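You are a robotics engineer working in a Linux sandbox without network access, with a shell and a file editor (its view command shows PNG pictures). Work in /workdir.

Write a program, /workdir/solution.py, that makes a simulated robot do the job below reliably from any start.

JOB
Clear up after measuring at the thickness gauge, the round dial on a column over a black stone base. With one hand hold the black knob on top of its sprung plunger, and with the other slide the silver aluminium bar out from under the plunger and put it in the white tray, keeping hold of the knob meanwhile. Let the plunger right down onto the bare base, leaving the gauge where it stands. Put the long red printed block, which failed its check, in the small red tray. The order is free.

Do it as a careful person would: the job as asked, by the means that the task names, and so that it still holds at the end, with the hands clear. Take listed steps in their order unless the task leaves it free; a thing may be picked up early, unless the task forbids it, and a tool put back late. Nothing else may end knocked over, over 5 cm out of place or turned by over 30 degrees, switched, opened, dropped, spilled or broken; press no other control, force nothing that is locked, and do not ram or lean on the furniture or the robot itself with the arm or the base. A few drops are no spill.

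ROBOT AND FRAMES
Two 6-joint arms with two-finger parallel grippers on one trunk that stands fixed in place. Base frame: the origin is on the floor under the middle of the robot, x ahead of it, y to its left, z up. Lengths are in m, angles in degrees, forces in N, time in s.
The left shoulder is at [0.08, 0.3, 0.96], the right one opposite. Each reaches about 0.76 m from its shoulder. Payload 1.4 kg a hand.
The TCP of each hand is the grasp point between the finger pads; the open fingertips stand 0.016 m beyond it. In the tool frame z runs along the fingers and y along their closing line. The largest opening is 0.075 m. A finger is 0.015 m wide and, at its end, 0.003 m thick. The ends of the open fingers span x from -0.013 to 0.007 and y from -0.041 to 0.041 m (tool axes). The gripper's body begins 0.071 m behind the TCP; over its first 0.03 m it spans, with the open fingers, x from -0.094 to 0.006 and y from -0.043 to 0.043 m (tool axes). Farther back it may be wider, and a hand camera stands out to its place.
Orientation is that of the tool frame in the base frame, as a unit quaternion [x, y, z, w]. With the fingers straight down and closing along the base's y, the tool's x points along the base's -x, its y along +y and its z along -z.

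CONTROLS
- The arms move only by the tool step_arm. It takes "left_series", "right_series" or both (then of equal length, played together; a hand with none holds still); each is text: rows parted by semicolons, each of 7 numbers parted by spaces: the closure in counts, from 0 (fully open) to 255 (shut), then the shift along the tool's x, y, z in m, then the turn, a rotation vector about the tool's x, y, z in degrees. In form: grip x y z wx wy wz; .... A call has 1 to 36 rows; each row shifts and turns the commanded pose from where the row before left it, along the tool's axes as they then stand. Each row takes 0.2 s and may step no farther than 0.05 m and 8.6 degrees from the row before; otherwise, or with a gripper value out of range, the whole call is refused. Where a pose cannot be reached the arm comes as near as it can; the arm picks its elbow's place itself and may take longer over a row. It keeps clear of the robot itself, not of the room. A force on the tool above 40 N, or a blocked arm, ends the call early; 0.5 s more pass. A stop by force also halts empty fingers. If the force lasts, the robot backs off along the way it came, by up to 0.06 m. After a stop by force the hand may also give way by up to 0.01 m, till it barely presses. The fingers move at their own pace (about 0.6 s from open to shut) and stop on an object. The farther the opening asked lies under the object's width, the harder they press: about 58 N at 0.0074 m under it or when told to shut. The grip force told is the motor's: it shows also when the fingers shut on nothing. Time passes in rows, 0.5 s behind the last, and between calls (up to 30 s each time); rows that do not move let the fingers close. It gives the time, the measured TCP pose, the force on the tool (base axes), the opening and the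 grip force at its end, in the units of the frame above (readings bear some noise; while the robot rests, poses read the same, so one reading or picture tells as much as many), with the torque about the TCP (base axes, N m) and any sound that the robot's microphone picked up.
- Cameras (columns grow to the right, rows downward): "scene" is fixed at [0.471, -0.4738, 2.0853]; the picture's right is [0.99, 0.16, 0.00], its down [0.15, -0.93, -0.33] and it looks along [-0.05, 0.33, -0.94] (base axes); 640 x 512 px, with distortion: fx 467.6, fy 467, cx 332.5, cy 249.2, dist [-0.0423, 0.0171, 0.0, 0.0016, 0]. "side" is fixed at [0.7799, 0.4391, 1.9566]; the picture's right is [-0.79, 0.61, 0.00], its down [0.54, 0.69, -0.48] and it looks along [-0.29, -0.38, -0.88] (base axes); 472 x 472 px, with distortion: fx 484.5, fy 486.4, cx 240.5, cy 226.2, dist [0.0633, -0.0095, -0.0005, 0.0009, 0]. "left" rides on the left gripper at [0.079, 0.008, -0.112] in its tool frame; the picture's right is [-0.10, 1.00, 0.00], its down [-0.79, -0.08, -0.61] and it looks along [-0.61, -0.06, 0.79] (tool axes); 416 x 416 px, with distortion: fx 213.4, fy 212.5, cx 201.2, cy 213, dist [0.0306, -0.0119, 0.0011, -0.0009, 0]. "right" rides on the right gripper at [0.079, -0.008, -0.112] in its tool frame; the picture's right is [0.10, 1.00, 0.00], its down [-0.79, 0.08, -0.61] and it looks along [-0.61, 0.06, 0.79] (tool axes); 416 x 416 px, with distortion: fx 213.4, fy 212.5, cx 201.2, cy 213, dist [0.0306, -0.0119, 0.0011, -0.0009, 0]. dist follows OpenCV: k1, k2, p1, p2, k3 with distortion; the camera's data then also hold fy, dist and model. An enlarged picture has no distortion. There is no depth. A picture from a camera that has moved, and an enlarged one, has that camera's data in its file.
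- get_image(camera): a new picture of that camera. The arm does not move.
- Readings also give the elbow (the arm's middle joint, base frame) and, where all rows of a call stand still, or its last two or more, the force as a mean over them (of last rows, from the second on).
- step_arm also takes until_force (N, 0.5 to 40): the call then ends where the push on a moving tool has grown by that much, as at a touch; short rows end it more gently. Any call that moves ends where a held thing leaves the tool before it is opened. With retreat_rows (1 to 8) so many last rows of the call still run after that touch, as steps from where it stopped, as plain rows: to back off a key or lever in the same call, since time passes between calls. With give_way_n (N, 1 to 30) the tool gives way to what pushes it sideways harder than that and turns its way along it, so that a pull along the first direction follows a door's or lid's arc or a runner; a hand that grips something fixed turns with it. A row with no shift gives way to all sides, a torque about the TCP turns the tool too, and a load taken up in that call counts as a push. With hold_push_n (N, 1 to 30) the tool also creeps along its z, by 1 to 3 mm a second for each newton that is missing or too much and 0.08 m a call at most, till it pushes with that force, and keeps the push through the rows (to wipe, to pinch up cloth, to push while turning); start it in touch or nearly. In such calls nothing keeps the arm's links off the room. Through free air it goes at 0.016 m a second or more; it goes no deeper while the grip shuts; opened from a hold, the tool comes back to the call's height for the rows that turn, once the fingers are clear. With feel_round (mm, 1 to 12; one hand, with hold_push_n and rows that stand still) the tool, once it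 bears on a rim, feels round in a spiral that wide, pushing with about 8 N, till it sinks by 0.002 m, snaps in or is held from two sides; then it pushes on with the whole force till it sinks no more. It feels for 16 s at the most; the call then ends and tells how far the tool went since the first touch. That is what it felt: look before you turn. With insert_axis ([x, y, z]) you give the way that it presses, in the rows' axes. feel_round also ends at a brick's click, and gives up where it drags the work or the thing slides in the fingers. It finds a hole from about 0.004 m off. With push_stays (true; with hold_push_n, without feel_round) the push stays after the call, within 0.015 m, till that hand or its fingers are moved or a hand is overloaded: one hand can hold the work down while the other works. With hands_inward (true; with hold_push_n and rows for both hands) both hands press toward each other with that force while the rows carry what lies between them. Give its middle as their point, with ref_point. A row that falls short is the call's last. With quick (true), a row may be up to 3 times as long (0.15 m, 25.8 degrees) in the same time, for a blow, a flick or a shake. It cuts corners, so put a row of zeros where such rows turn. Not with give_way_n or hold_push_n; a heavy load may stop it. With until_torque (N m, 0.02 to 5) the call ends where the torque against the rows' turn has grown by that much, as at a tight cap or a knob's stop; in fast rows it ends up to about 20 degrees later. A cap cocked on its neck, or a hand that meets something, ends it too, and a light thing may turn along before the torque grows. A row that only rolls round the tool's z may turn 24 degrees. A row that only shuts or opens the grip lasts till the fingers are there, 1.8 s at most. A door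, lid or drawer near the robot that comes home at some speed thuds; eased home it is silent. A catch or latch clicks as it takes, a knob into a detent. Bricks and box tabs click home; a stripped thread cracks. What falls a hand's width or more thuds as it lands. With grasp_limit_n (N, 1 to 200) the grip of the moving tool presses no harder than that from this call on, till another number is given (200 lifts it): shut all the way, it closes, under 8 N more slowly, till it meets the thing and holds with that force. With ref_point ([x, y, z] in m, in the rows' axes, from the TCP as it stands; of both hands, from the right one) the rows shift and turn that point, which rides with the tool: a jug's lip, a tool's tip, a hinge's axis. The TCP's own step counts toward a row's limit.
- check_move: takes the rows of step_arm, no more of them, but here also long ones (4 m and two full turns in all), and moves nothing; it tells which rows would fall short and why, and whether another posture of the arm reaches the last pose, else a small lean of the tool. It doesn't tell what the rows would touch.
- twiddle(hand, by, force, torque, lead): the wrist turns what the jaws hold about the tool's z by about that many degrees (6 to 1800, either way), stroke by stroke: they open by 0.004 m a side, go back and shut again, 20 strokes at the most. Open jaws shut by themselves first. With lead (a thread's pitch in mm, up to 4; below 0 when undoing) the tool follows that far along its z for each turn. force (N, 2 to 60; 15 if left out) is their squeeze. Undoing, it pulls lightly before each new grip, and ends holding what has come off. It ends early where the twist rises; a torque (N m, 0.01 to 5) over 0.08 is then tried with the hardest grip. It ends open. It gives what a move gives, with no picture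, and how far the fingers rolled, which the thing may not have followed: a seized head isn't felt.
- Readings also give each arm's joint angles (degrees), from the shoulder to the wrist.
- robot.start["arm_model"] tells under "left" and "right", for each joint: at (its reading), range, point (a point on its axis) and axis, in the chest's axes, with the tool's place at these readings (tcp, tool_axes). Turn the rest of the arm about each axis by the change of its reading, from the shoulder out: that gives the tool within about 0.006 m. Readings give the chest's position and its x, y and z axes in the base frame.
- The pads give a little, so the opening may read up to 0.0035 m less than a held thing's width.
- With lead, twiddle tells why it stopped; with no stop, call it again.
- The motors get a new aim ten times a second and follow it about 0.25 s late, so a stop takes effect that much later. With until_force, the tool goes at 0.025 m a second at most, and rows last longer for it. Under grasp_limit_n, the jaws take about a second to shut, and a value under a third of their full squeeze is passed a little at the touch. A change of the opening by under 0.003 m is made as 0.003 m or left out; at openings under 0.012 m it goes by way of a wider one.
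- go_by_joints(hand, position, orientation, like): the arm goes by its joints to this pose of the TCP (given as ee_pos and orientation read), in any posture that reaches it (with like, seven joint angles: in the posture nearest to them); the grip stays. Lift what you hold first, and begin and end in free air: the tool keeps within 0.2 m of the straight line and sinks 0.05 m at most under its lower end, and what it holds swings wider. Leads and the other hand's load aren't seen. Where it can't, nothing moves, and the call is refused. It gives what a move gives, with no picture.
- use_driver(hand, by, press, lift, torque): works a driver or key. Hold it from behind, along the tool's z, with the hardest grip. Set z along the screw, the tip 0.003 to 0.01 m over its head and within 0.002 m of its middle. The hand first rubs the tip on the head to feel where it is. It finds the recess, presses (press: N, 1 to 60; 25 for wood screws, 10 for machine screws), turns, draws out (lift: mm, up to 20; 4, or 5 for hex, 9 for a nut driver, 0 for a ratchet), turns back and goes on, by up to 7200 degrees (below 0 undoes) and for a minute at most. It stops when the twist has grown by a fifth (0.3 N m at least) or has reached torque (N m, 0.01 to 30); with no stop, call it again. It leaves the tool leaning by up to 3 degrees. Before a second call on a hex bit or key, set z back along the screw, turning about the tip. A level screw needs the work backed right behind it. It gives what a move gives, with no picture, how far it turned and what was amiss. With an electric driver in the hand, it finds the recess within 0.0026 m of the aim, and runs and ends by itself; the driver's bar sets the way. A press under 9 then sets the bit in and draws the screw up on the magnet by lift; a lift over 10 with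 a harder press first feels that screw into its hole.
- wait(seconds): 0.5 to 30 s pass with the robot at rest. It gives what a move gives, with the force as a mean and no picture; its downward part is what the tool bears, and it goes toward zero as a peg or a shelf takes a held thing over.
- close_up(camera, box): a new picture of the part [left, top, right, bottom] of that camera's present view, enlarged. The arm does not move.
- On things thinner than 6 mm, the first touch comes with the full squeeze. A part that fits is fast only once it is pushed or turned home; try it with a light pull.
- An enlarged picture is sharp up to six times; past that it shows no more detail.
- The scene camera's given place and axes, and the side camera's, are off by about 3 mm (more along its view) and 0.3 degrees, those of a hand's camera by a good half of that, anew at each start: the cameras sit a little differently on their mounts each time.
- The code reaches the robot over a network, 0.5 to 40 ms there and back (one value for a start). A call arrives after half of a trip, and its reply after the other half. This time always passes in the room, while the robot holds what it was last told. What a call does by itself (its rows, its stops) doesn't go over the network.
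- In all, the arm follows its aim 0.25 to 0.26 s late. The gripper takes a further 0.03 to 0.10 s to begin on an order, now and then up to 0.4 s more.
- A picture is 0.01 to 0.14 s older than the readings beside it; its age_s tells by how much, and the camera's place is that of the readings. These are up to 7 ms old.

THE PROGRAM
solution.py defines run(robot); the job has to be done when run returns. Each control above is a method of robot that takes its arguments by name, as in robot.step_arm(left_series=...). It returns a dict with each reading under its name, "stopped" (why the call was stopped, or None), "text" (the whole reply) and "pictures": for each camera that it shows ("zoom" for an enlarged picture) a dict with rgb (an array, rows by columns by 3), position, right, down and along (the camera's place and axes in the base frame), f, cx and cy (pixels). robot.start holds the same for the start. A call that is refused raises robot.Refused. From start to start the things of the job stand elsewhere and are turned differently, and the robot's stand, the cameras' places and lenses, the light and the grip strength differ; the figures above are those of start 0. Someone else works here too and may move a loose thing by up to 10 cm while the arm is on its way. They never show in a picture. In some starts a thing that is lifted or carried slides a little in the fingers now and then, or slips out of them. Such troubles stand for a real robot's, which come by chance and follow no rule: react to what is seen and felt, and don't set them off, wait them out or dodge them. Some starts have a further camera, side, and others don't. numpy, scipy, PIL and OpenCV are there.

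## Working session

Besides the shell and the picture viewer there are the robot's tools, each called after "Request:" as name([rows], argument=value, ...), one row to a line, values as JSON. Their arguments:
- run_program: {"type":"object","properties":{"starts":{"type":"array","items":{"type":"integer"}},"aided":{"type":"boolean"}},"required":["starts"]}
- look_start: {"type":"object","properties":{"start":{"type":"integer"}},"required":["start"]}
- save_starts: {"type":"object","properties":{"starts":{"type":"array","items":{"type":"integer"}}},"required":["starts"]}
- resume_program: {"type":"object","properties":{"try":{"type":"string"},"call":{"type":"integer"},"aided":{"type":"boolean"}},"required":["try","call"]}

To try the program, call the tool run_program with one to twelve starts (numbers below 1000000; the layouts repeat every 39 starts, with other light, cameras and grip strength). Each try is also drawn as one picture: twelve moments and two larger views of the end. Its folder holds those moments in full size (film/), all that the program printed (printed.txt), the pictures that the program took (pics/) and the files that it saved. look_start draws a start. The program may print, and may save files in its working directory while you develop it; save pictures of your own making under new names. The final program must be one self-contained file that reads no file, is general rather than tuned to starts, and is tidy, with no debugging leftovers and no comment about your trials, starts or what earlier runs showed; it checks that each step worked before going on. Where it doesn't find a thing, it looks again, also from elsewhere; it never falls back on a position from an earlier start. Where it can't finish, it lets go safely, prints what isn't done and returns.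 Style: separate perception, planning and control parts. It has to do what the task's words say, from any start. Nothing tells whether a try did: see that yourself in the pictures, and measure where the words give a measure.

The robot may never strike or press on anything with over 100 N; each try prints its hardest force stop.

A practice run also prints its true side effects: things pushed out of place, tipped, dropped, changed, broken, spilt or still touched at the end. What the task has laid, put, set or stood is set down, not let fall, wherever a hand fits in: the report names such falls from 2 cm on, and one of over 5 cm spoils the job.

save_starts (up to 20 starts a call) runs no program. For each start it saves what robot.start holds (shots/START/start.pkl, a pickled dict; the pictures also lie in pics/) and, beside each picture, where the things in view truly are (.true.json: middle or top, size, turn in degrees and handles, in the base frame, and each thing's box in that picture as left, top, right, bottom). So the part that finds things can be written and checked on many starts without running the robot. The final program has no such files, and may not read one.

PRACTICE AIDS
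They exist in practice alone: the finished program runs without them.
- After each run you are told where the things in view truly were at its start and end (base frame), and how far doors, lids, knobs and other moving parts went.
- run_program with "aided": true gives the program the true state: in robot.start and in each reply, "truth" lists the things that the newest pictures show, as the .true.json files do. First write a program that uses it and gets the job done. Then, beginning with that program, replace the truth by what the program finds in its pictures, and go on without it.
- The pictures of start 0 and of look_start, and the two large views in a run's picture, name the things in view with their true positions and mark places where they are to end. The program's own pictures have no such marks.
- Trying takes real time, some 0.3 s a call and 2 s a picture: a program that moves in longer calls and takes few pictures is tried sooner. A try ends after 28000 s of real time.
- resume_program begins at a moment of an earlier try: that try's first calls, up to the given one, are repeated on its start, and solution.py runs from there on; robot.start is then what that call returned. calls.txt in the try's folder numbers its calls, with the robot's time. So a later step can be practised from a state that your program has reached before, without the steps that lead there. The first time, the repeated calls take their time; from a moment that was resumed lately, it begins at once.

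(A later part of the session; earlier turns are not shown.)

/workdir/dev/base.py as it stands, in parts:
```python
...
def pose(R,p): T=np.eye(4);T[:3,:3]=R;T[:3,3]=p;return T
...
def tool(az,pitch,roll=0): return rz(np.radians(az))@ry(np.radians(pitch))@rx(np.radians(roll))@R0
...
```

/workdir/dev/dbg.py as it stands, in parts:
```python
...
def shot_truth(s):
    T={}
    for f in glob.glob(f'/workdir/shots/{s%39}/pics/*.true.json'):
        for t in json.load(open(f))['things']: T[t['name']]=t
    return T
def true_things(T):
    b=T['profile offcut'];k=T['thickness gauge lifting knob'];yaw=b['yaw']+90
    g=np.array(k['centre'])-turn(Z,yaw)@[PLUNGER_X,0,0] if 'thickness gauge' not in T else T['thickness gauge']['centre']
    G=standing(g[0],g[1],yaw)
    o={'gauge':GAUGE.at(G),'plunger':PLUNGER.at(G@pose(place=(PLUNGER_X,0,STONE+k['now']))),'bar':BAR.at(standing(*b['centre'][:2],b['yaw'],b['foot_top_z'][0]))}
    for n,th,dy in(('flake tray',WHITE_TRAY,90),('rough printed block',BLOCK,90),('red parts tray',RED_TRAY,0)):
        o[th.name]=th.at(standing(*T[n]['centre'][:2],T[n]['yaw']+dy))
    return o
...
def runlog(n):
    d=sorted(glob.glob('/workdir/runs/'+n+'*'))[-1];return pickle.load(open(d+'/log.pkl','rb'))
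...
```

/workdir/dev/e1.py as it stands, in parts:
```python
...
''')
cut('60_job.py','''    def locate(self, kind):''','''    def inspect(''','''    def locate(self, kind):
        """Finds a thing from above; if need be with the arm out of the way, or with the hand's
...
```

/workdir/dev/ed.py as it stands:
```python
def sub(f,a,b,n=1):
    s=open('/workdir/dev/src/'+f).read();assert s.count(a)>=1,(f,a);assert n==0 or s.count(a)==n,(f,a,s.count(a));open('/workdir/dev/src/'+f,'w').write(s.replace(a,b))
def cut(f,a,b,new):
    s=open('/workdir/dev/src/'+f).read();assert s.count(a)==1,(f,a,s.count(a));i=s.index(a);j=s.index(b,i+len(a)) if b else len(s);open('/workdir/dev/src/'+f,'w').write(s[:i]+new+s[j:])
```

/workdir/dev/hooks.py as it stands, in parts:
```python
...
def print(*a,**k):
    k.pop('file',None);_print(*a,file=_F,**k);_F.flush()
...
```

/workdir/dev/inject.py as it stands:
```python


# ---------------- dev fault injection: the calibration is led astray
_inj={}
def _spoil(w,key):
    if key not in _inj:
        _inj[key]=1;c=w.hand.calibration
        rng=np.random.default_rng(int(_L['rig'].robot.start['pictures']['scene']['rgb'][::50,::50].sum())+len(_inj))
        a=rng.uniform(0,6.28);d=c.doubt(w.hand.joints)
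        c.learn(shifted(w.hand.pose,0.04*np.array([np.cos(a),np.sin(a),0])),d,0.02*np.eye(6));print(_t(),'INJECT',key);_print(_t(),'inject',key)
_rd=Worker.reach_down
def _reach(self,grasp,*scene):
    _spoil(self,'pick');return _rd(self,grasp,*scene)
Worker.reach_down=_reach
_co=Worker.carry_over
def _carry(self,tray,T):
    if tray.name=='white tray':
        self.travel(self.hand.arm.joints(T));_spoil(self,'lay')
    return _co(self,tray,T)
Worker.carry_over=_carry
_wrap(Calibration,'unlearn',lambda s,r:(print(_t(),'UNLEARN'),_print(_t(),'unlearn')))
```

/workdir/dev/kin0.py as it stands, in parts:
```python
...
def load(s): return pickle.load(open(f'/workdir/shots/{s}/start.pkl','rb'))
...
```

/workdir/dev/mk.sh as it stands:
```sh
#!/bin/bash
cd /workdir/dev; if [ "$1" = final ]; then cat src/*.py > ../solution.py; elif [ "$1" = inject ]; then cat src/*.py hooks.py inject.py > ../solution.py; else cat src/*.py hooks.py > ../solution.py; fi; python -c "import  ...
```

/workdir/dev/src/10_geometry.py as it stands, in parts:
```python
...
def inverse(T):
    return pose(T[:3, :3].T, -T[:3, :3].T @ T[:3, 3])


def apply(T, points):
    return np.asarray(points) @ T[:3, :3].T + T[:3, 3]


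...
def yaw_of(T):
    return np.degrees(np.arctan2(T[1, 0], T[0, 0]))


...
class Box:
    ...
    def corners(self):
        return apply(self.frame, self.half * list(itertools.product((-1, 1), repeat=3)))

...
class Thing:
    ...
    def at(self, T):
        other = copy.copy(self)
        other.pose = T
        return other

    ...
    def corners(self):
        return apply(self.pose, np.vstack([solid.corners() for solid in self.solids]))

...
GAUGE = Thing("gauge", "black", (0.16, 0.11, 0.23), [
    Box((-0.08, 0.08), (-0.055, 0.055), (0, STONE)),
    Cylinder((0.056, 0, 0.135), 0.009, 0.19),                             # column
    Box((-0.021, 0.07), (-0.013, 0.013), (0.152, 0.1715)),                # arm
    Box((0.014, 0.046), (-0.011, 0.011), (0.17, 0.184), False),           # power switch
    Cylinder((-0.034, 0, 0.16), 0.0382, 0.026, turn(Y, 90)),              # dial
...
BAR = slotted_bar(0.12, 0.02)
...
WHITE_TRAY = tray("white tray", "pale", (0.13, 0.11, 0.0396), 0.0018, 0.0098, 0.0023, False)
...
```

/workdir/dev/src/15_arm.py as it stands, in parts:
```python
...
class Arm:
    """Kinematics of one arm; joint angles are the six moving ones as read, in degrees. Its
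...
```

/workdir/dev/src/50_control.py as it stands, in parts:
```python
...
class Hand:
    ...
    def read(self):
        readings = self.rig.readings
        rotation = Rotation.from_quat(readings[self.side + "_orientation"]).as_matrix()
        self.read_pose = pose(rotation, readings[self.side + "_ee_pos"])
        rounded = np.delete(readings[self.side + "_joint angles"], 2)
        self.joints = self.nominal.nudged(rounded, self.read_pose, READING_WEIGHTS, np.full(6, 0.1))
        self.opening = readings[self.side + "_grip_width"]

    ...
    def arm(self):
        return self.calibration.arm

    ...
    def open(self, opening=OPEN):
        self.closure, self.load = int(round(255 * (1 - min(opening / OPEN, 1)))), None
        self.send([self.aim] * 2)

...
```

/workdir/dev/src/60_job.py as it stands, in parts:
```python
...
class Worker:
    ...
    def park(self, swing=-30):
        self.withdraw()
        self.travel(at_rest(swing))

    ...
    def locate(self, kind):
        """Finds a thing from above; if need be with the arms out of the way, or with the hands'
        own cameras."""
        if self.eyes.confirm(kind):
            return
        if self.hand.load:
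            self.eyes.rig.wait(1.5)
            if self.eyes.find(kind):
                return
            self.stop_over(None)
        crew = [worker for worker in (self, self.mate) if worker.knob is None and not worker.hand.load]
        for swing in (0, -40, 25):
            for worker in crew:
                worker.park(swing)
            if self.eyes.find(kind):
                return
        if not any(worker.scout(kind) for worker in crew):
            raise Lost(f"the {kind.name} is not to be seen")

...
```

View /workdir/view/a.png

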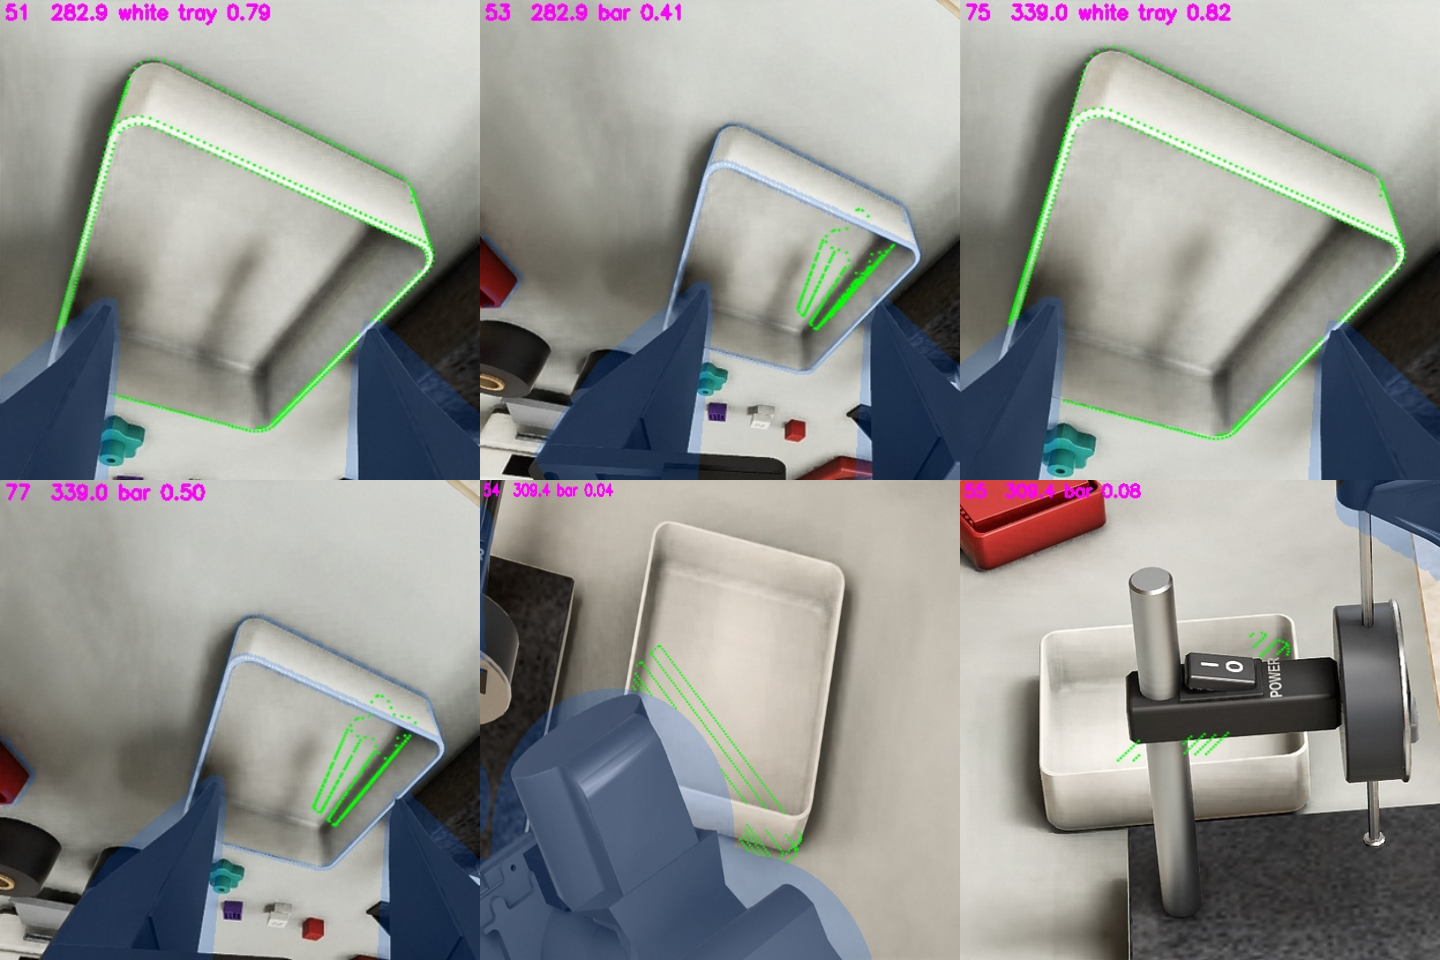

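```bash
cd /workdir/dev; export PYTHONPATH=.:$PYTHONPATH OMP_NUM_THREADS=1; python - <<'E'
from dbg import *
L=runlog('056_start673')
T=true_things(shot_truth(673));G=T['gauge'];bench=G.pose@pose(place=-GAUGE.size[0]/2*X)
e=L['fits'][49];h=e['hands']['right'];arm=Arm('right');corr=h[0]@inverse(arm.tool(h[2]))
bar=[BAR.at(P) for n,P in e['bl'] if n=='bar'][0];load=bar.at(inverse(h[0])@bar.pose)
print('tray',apply(inverse(bench),WHITE_TRAY.at(L['fits'][51]['end'][0][1]).corners())[:4])
for f in L['follow']:
    if 266<f[1]<279 and f[0]=='right':
        b=load.at(corr@arm.tool(f[3])@load.pose);print(f[1],apply(inverse(bench),b.middle),'%.0f'%(yaw_of(inverse(bench)@b.pose)))
h2=L['fits'][51]['hands']['right']
for e in L['fits'][47:52]: print(e['t'],[ (t['name'],t['centre'],t['yaw']) for t in e['truth'] or [] if 'offcut' in t['name']])
print(apply(inverse(bench),np.array([0.309,-0.243,0.01])),apply(inverse(bench),np.array([0.447,-0.472,0.87])))
E
awk '$2>=272 && $2<=283' ../runs/056_start673/calls.txt; grep -n "thud\|!!" ../runs/056_start673/log.txt | cut -c1-200
```

```text
172 272.0 s step_arm
173 272.9 s step_arm
174 274.6 s step_arm
175 274.6 s close_up
176 278.0 s step_arm
177 279.1 s step_arm
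178 280.3 s step_arm
179 282.9 s step_arm
180 282.9 s close_up
241: 330.4   !! None ['right hand out of reach, approached as far as the arm can: row 11 (row 11: the arm would meet the other arm; short by 0.021 m and 4.0 degrees)']
276: 387.7   !! None ['right hand out of reach, approached as far as the arm can: row 11 (row 11: the arm would meet the other arm; short by 0.021 m and 4.0 degrees)']
308: 442.1   !! None ['right hand out of reach, approached as far as the arm can: row 11 (row 11: the arm would meet the other arm; short by 0.019 m and 4.0 degrees)']Traceback (most recent call last):
  File "<stdin>", line 2, in <module>
  File "/workdir/dev/dbg.py", line 39, in runlog
    d=sorted(glob.glob('/workdir/runs/'+n+'*'))[-1];return pickle.load(open(d+'/log.pkl','rb'))
                                                                       ~~~~^^^^^^^^^^^^^^^^^^^
FileNotFoundError: [Errno 2] No such file or directory: '/workdir/runs/056_start673/log.pkl'
```

```bash
cd /workdir; ls -la runs/05[3-6]*/log.pkl; ls runs/*/log.pkl | wc -l; ls shots | wc -l; ls shots/10/pics; cat /tmp/unused.py 2>&1 | head -5; cd runs/056_start673; awk '$1>=225 && $1<=258' log.txt | grep -v "settle" | cut -c1-200
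```

```text
-rw-r--r-- 1 agent agent 25273620 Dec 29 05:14 runs/054_start829/log.pkl
-rw-r--r-- 1 agent agent 22074711 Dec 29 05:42 runs/055_start748/log.pkl
-rw-r--r-- 1 agent agent 23199209 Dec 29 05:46 runs/055_start823/log.pkl
-rw-r--r-- 1 agent agent 32283934 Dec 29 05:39 runs/055_start824/log.pkl
-rw-r--r-- 1 agent agent 18936538 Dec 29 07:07 runs/056_start829/log.pkl
120
39
000_left.json
000_left.png
000_left.true.json
000_right.json
000_right.png
000_right.true.json
000_scene.json
000_scene.png
000_scene.true.json
000_side.json
000_side.png
000_side.true.json
import ast,re,collections
s=open('/workdir/solution.py').read();t=ast.parse(s)
names=collections.Counter(re.findall(r'[A-Za-z_]\w*',re.sub(r'#.*','',s)))
defs=set()
for n in ast.walk(t):
 229.4    open r ['49.0'] 48.8 0.1
 230.9 close_in r 
 230.9   look#43 r gauge,bar,plunger 3 [0.59 0.79 0.58] [397 134  59] corr [-0.9 -1.4  0.2] [ 0.2  0.1 -0.2] own [ 0.   0.2  0.1 -0.   0.1  0.3  0. ]
 230.9    plan end_grasp w20 o49 hp[-17.  26.] x-48 c4.6
 230.9 align r gauge,bar,plunger
 240.8    creep r 6 len 38 off [4.  0.8 0.8 0.6 0.3 0.4] F [-4.2, 0.4, 0.8]
 240.8   look#44 r gauge,bar,plunger 3 [0.48 0.71 0.75] [222  76  49] corr [-0.7 -0.3 -0.2] [-0.2  0.3  0.3] own [-0.  -0.   0.1  0.2  0.1 -0.  -0.3]
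 240.8 move_plunger l 
 243.8    creep l 3 len 12 off [0.5 0.3 0.5] F [-2.8, 3.9, -1.3]
 243.8 slide_bar_out r 
 243.8 take_end r 
 246.6    creep r 3 len 19 off [0.8 1.9 0.9] F [-3.8, 2.1, 0.4]
 246.6 take r bar
 248.7    grip r (40,) 19.3 33.2
 248.7    load 0.00/0 0.56/15 [0. 0. 0.] 0.0
 248.7   look#45 r gauge,plunger 2 [0.62 0.65] [228  39] corr [-0.2 -0.3  0.4] [-0.   0.2  0.2] own [ 0.4  0.   0.1 -0.4]
 257.4    creep r 9 len 55 off [0.7 0.4 0.6 0.4 0.5 0.5 0.9 1.  0.2] F [3.1, -2.6, 0.8]
 257.4 let_go r 
```

```bash
cd /workdir/dev; export PYTHONPATH=.:$PYTHONPATH OMP_NUM_THREADS=1; cat > edge.py <<'E'
from dbg import *
import re
for run in sys.argv[1:]:
    d=sorted(glob.glob('/workdir/runs/'+run+'*'))[-1];s=int(d.split('start')[1]);L=runlog(run)
    T=true_things(shot_truth(s));G=T['gauge'];bench=G.pose@pose(place=-GAUGE.size[0]/2*X)
    lines=open(d+'/log.txt').read().splitlines()
    l=[l for l in lines if 'carry_over' in l and 'white' in l][0];t=float(l.split()[0]);side='right' if l.split()[2]=='r' else 'left'
    e=[e for e in L['fits'] if e['t']<t and e['cam']==side][-1];h=e['hands'][side];arm=Arm(side);corr=h[0]@inverse(arm.tool(h[2]))
    bar=[BAR.at(P) for n,P in e['bl'] if n=='bar'][0];load=bar.at(inverse(h[0])@bar.pose)
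    f=[f for f in L['follow'] if f[1]>t and f[0]==side][0]
    print(run,s%39)
    for q in f[2][::2]:
        b=load.at(corr@arm.tool(q)@load.pose);c=apply(inverse(bench),b.corners());print('  ',apply(inverse(bench),b.middle),'yaw %.0f'%(yaw_of(inverse(bench)@b.pose)),'min x %.3f low %.3f'%(c[:,0].min(),c[:,2].min()))
E
python edge.py 056_start829 055_start748 055_start824
```

```text
056_start829 10
   [ 0.0472 -0.1     0.0641] yaw 89 min x 0.036 low 0.053
   [ 0.0636 -0.1079  0.0687] yaw 83 min x 0.046 low 0.054
   [ 0.0831 -0.1173  0.072 ] yaw 75 min x 0.058 low 0.055
   [ 0.1022 -0.1265  0.0742] yaw 67 min x 0.069 low 0.056
   [ 0.1207 -0.1357  0.0756] yaw 59 min x 0.081 low 0.057
   [ 0.1388 -0.1448  0.0763] yaw 51 min x 0.093 low 0.058
   [ 0.1564 -0.1539  0.0762] yaw 43 min x 0.105 low 0.059
   [ 0.1735 -0.1628  0.075 ] yaw 35 min x 0.118 low 0.060
   [ 0.1819 -0.1673  0.0725] yaw 32 min x 0.125 low 0.058
055_start748 7
   [0.0322 0.1127 0.0565] yaw 121 min x -0.008 low 0.044
   [0.048  0.1462 0.0642] yaw 122 min x 0.008 low 0.048
   [0.0667 0.1864 0.0737] yaw 123 min x 0.026 low 0.054
   [0.0852 0.2266 0.0835] yaw 123 min x 0.043 low 0.060
   [0.0943 0.2466 0.0886] yaw 124 min x 0.052 low 0.064
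055_start824 5
   [0.0501 0.103  0.0682] yaw 92 min x 0.038 low 0.056
   [0.0559 0.1082 0.0761] yaw 96 min x 0.039 low 0.058
   [0.0624 0.1146 0.0811] yaw 102 min x 0.039 low 0.058
   [0.0687 0.1213 0.0845] yaw 108 min x 0.039 low 0.056
   [0.0748 0.1284 0.0871] yaw 115 min x 0.040 low 0.055
   [0.0806 0.1358 0.0891] yaw 123 min x 0.040 low 0.054
   [0.0862 0.1434 0.0905] yaw 132 min x 0.040 low 0.053
   [0.0914 0.1512 0.0916] yaw 141 min x 0.041 low 0.053
   [0.0963 0.1591 0.0924] yaw 150 min x 0.042 low 0.054
   [0.1008 0.1671 0.0929] yaw 160 min x 0.043 low 0.055
   [0.1048 0.1751 0.0932] yaw 169 min x 0.046 low 0.056
   [0.1082 0.1831 0.0931] yaw 177 min x 0.049 low 0.058
   [0.1112 0.1909 0.0927] yaw -175 min x 0.051 low 0.061
   [0.1136 0.1986 0.0918] yaw -168 min x 0.053 low 0.063
   [0.1154 0.2061 0.0903] yaw -161 min x 0.055 low 0.066
   [0.1166 0.2135 0.0879] yaw -154 min x 0.057 low 0.067
   [0.1172 0.2205 0.0834] yaw -148 min x 0.061 low 0.067
   [0.117  0.224  0.0771] yaw -144 min x 0.062 low 0.063
```

```bash
cd /workdir/dev; export PYTHONPATH=.:$PYTHONPATH OMP_NUM_THREADS=1; grep -n "Lost\|LEAST_REACH" src/*.py | cut -c1-150; python - <<'E'
from ed import *
sub('60_job.py','''            for worker in crew:
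                worker.park(swing)
''','''            for worker in crew:
                with contextlib.suppress(Setback):
                    worker.park(swing)
''')
E
cp -r src src_v22; ./mk.sh; cat inject_droop.py >> ../solution.py; tail -1 show.py >> ../solution.py
```

```text
src/40_paths.py:6:LEAST_REACH = 0.24                 # of the TCP from the shoulder, where the hand is level with the robot's chest
src/40_paths.py:147:    inmost_first = np.linspace(LEAST_REACH, 0.42, 10)
src/50_control.py:23:class Lost(Setback):
src/60_job.py:69:            raise Lost(f"the {kind.name} is not to be seen")
src/60_job.py:536:        while len(reasons) < tries and sum(isinstance(reason, Lost) for reason in reasons) < 3:
2886 ../solution.py
```

Request:
run_program(starts=[830,831,833], aided=true)

```text
start 830: the program ran to its end; ended at 298 s after 233 calls; force stops 0; side effects: none; picture: runs/057_start830/film.png
truly, at the start (base frame, m): thickness gauge lifting knob middle [0.497, 0.03, 1.087], slid to 0.0195 (shut 0.0, open 0.04); profile offcut middle [0.502, 0.04, 0.91], turned -90.0 degrees; flake tray middle [0.629, 0.212, 0.88], turned -33.0 degrees; rough printed block middle [0.609, -0.094, 0.872], turned 47.0 degrees; red parts tray middle [0.568, -0.402, 0.873], turned -78.0 degrees; thickness gauge middle [0.53, 0.03, 0.975], turned -90.0 degrees; thickness gauge zero button middle [0.48, 0.03, 1.003], slid to -0.0 (shut 0.0, open 0.003); assembly bench prints drawer middle [0.646, -0.42, 0.745], slid to 0.0 (shut 0.0, open 0.33); assembly bench fittings drawer middle [0.646, 0.13, 0.745], slid to 0.0 (shut 0.0, open 0.33); thickness gauge power switch middle [0.56, 0.03, 1.037], turned to -12.0 degrees (shut -12.0, open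 12.0); printed gear middle [0.76, 0.32, 0.869], turned -90.0 degrees; ribbon roll middle [0.78, -0.29, 0.881], turned -90.0 degrees; battery cell middle [0.765, -0.41, 0.869], turned -90.0 degrees; ribbon roll middle [0.78, -0.2, 0.881], turned -90.0 degrees; printed knob middle [0.75, -0.12, 0.871], turned -90.0 degrees; printed housing middle [0.78, 0.41, 0.869], turned -90.0 degrees
truly, at the end (base frame, m): thickness gauge lifting knob middle [0.497, 0.03, 1.067], slid to -0.0 (shut 0.0, open 0.04); profile offcut middle [0.632, 0.213, 0.874], turned 25.0 degrees; flake tray middle [0.631, 0.214, 0.88], turned -33.0 degrees; rough printed block middle [0.568, -0.404, 0.876], turned 13.0 degrees; red parts tray middle [0.569, -0.405, 0.873], turned -78.0 degrees; assembly bench prints drawer middle [0.646, -0.42, 0.745], slid to 0.0 (shut 0.0, open 0.33); thickness gauge zero button middle [0.48, 0.03, 1.003], slid to -0.0 (shut 0.0, open 0.003)
truly, parts that move: thickness gauge lifting knob slides from 0 (shut) to 40 (open) mm: 19.5 at the start, -0 to 31.3 on the way, -0 at the end; thickness gauge zero button slides from 0 (shut) to 3 (open) mm: -0 at the start, -0 to -0 on the way, -0 at the end; assembly bench prints drawer slides from 0 (shut) to 330 (open) mm: 0 at the start, 0 to 0 on the way, 0 at the end; assembly bench fittings drawer slides from 0 (shut) to 330 (open) mm: 0 at the start, 0 to 0 on the way, 0 at the end; thickness gauge power switch turns from -12 (shut) to 12 (open) degrees: -12 at the start, -12 to -12 on the way, -12 at the end; tag printer power switch turns from -12 (shut) to 12 (open) degrees: -12 at the start, -12 to -12 on the way, -12 at the end; cell tester cradle spring contact slides from 0 (shut) to 5 (open) mm: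 -0 at the start, -0 to -0 on the way, -0 at the end; second printed roller bearing slides from 0 (shut) to 6 (open) mm: 0 at the start, 0 to 0 on the way, 0 at the end
  40.7 inject block
  48.7 the red tray is not where it was
  48.7 rim clearance 3.5
  54.8 the red tray is not where it was
  72.5 astray red tray True [0.068 8.015]
 115.0 astray red tray False [0.004 0.323]
 144.1 rim clearance 12.4
 238.6 inject bar
 246.6 rim clearance -9.5
 295.1 astray white tray False [0.003 0.861]

start 831: the program ran to its end; ended at 213 s after 156 calls; force stops 0; side effects: none; picture: runs/057_start831/film.png
truly, at the start (base frame, m): thickness gauge lifting knob middle [0.497, 0.03, 1.087], slid to 0.0195 (shut 0.0, open 0.04); profile offcut middle [0.502, 0.04, 0.91], turned -90.0 degrees; flake tray middle [0.637, 0.346, 0.88], turned -78.0 degrees; rough printed block middle [0.545, -0.214, 0.872], turned -180.0 degrees; red parts tray middle [0.541, -0.359, 0.873], turned -6.0 degrees; thickness gauge middle [0.53, 0.03, 0.975], turned -90.0 degrees; assembly bench prints drawer middle [0.646, -0.42, 0.745], slid to 0.0 (shut 0.0, open 0.33); assembly bench fittings drawer middle [0.646, 0.13, 0.745], slid to 0.0 (shut 0.0, open 0.33); thickness gauge power switch middle [0.56, 0.03, 1.037], turned to -12.0 degrees (shut -12.0, open 12.0); printed gear middle [0.76, 0.32, 0.869], turned -90.0 degrees; ribbon roll middle [0.78, -0.29, 0.881], turned -90.0 degrees; battery cell middle [0.765, -0.41, 0.869], turned -90.0 degrees; ribbon roll middle [0.78, -0.2, 0.881], turned -90.0 degrees; printed knob middle [0.75, -0.12, 0.871], turned -90.0 degrees; printed housing middle [0.78, 0.41, 0.869], turned -90.0 degrees; first printed roller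 bearing middle [0.79, 0.23, 0.879], slid to 0.0 (shut 0.0, open 0.006)
truly, at the end (base frame, m): thickness gauge lifting knob middle [0.497, 0.03, 1.067], slid to -0.0 (shut 0.0, open 0.04); profile offcut middle [0.643, 0.369, 0.874], turned -9.0 degrees; flake tray middle [0.641, 0.367, 0.88], turned -72.0 degrees; rough printed block middle [0.541, -0.36, 0.876], turned 85.0 degrees; red parts tray middle [0.542, -0.358, 0.873], turned -6.0 degrees; assembly bench prints drawer middle [0.646, -0.42, 0.745], slid to 0.0 (shut 0.0, open 0.33)
truly, parts that move: thickness gauge lifting knob slides from 0 (shut) to 40 (open) mm: 19.5 at the start, -0 to 32.4 on the way, -0 at the end; assembly bench prints drawer slides from 0 (shut) to 330 (open) mm: 0 at the start, 0 to 0 on the way, 0 at the end; assembly bench fittings drawer slides from 0 (shut) to 330 (open) mm: 0 at the start, 0 to 0 on the way, 0 at the end; thickness gauge power switch turns from -12 (shut) to 12 (open) degrees: -12 at the start, -12 to -12 on the way, -12 at the end; first printed roller bearing slides from 0 (shut) to 6 (open) mm: 0 at the start, 0 to 0 on the way, 0 at the end; thickness gauge zero button slides from 0 (shut) to 3 (open) mm: -0 at the start, -0 to -0 on the way, -0 at the end; second printed roller bearing slides from 0 (shut) to 6 (open) mm: 0 at the start, 0 to 0 on the way, 0 at the end; third printed roller bearing slides from 0 (shut) to 6 (open) mm: 0 at the start, 0 to 0 on the way, 0 at the end
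  37.9 inject block
  43.8 rim clearance 4.5
 139.1 inject bar
 144.5 rim clearance -4.7
 210.4 astray white tray False [0.021 5.782]

start 833: the program ran to its end; ended at 275 s after 187 calls; force stops 0; side effects: none; picture: runs/057_start833/film.png
truly, at the start (base frame, m): thickness gauge lifting knob middle [0.497, -0.02, 1.087], slid to 0.0195 (shut 0.0, open 0.04); profile offcut middle [0.502, -0.01, 0.91], turned -90.0 degrees; flake tray middle [0.525, 0.32, 0.88], turned 105.0 degrees; rough printed block middle [0.578, -0.208, 0.872], turned -82.0 degrees; red parts tray middle [0.56, -0.471, 0.873], turned 167.0 degrees; thickness gauge middle [0.53, -0.02, 0.975], turned -90.0 degrees; thickness gauge zero button middle [0.48, -0.02, 1.003], slid to -0.0 (shut 0.0, open 0.003); assembly bench prints drawer middle [0.646, -0.47, 0.745], slid to 0.0 (shut 0.0, open 0.33); assembly bench fittings drawer middle [0.646, 0.08, 0.745], slid to 0.0 (shut 0.0, open 0.33); thickness gauge power switch middle [0.56, -0.02, 1.037], turned to -12.0 degrees (shut -12.0, open 12.0); printed gear middle [0.76, 0.27, 0.869], turned -90.0 degrees; printed knob middle [0.75, -0.17, 0.871], turned -90.0 degrees; ribbon roll middle [0.78, -0.34, 0.881], turned -90.0 degrees; ribbon roll middle [0.78, -0.25, 0.881], turned -90.0 degrees; printed housing middle [0.78, 0.36, 0.869], turned -90.0 degrees; battery cell middle [0.765, -0.46, 0.869], turned -90.0 degrees
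truly, at the end (base frame, m): thickness gauge lifting knob middle [0.497, -0.02, 1.067], slid to -0.0 (shut 0.0, open 0.04); profile offcut middle [0.529, 0.32, 0.874], turned -21.0 degrees; flake tray middle [0.525, 0.32, 0.88], turned 105.0 degrees; rough printed block middle [0.564, -0.473, 0.876], turned -104.0 degrees; red parts tray middle [0.564, -0.471, 0.873], turned 165.0 degrees; assembly bench prints drawer middle [0.646, -0.47, 0.745], slid to 0.0 (shut 0.0, open 0.33)
truly, parts that move: thickness gauge lifting knob slides from 0 (shut) to 40 (open) mm: 19.5 at the start, -0 to 29.1 on the way, -0 at the end; thickness gauge zero button slides from 0 (shut) to 3 (open) mm: -0 at the start, -0 to -0 on the way, -0 at the end; assembly bench prints drawer slides from 0 (shut) to 330 (open) mm: 0 at the start, 0 to 0 on the way, 0 at the end; assembly bench fittings drawer slides from 0 (shut) to 330 (open) mm: 0 at the start, 0 to 0 on the way, 0 at the end; thickness gauge power switch turns from -12 (shut) to 12 (open) degrees: -12 at the start, -12 to -12 on the way, -12 at the end; tag printer power switch turns from -12 (shut) to 12 (open) degrees: -12 at the start, -12 to -12 on the way, -12 at the end; second printed roller bearing slides from 0 (shut) to 6 (open) mm: 0 at the start, 0 to 0 on the way, 0 at the end; first printed roller bearing slides from 0 (shut) to 6 (open) mm: 0 at the start, 0 to 0 on the way, 0 at the end
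  25.2 the block is not where it was
  83.8 inject block
  87.0 rim clearance 4.8
 198.6 inject bar
 204.0 rim clearance -0.3
 272.1 astray white tray False [0.    0.049]
```

```bash
cd /workdir/dev; ./mk.sh final; python /tmp/unused.py; awk 'length>120' src/*.py; wc /workdir/solution.py; cp /workdir/solution.py final_v22.py; grep -n -i -E "trial|start [0-9]|layout|debug|truth|open\(" /workdir/solution.py | head -20
```

```text
2766 ../solution.py
unused ['__getitem__']
own_edges {'eye'}
hides {'eye'}
own_edges {'eye'}
long []
['    """Whether the middle of a thing is over the footprint of another."""', '    """Poses on the bench at which the picture shows the thing\'s footprint at the given height."""', '            print(f"Not done: {what}, because {setback}.")']
  2766  16115 134160 /workdir/solution.py
2014:    def open(self, opening=OPEN):
2130:        hand.open()
2148:        self.hand.open()
2240:        self.hand.open(self.width + room)
2252:        hand.open(grasp.opening)
2272:        hand.open()
2404:        hand.open()
2424:            hand.open(WALL_GAP - 0.008)
2450:        hand.open()
2496:        self.hand.open()
2513:        hand.open()
2516:        hand.open(grasp.opening)
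2525:            hand.open(grasp.opening)
2566:            hand.open(hand.opening + 0.025)
```

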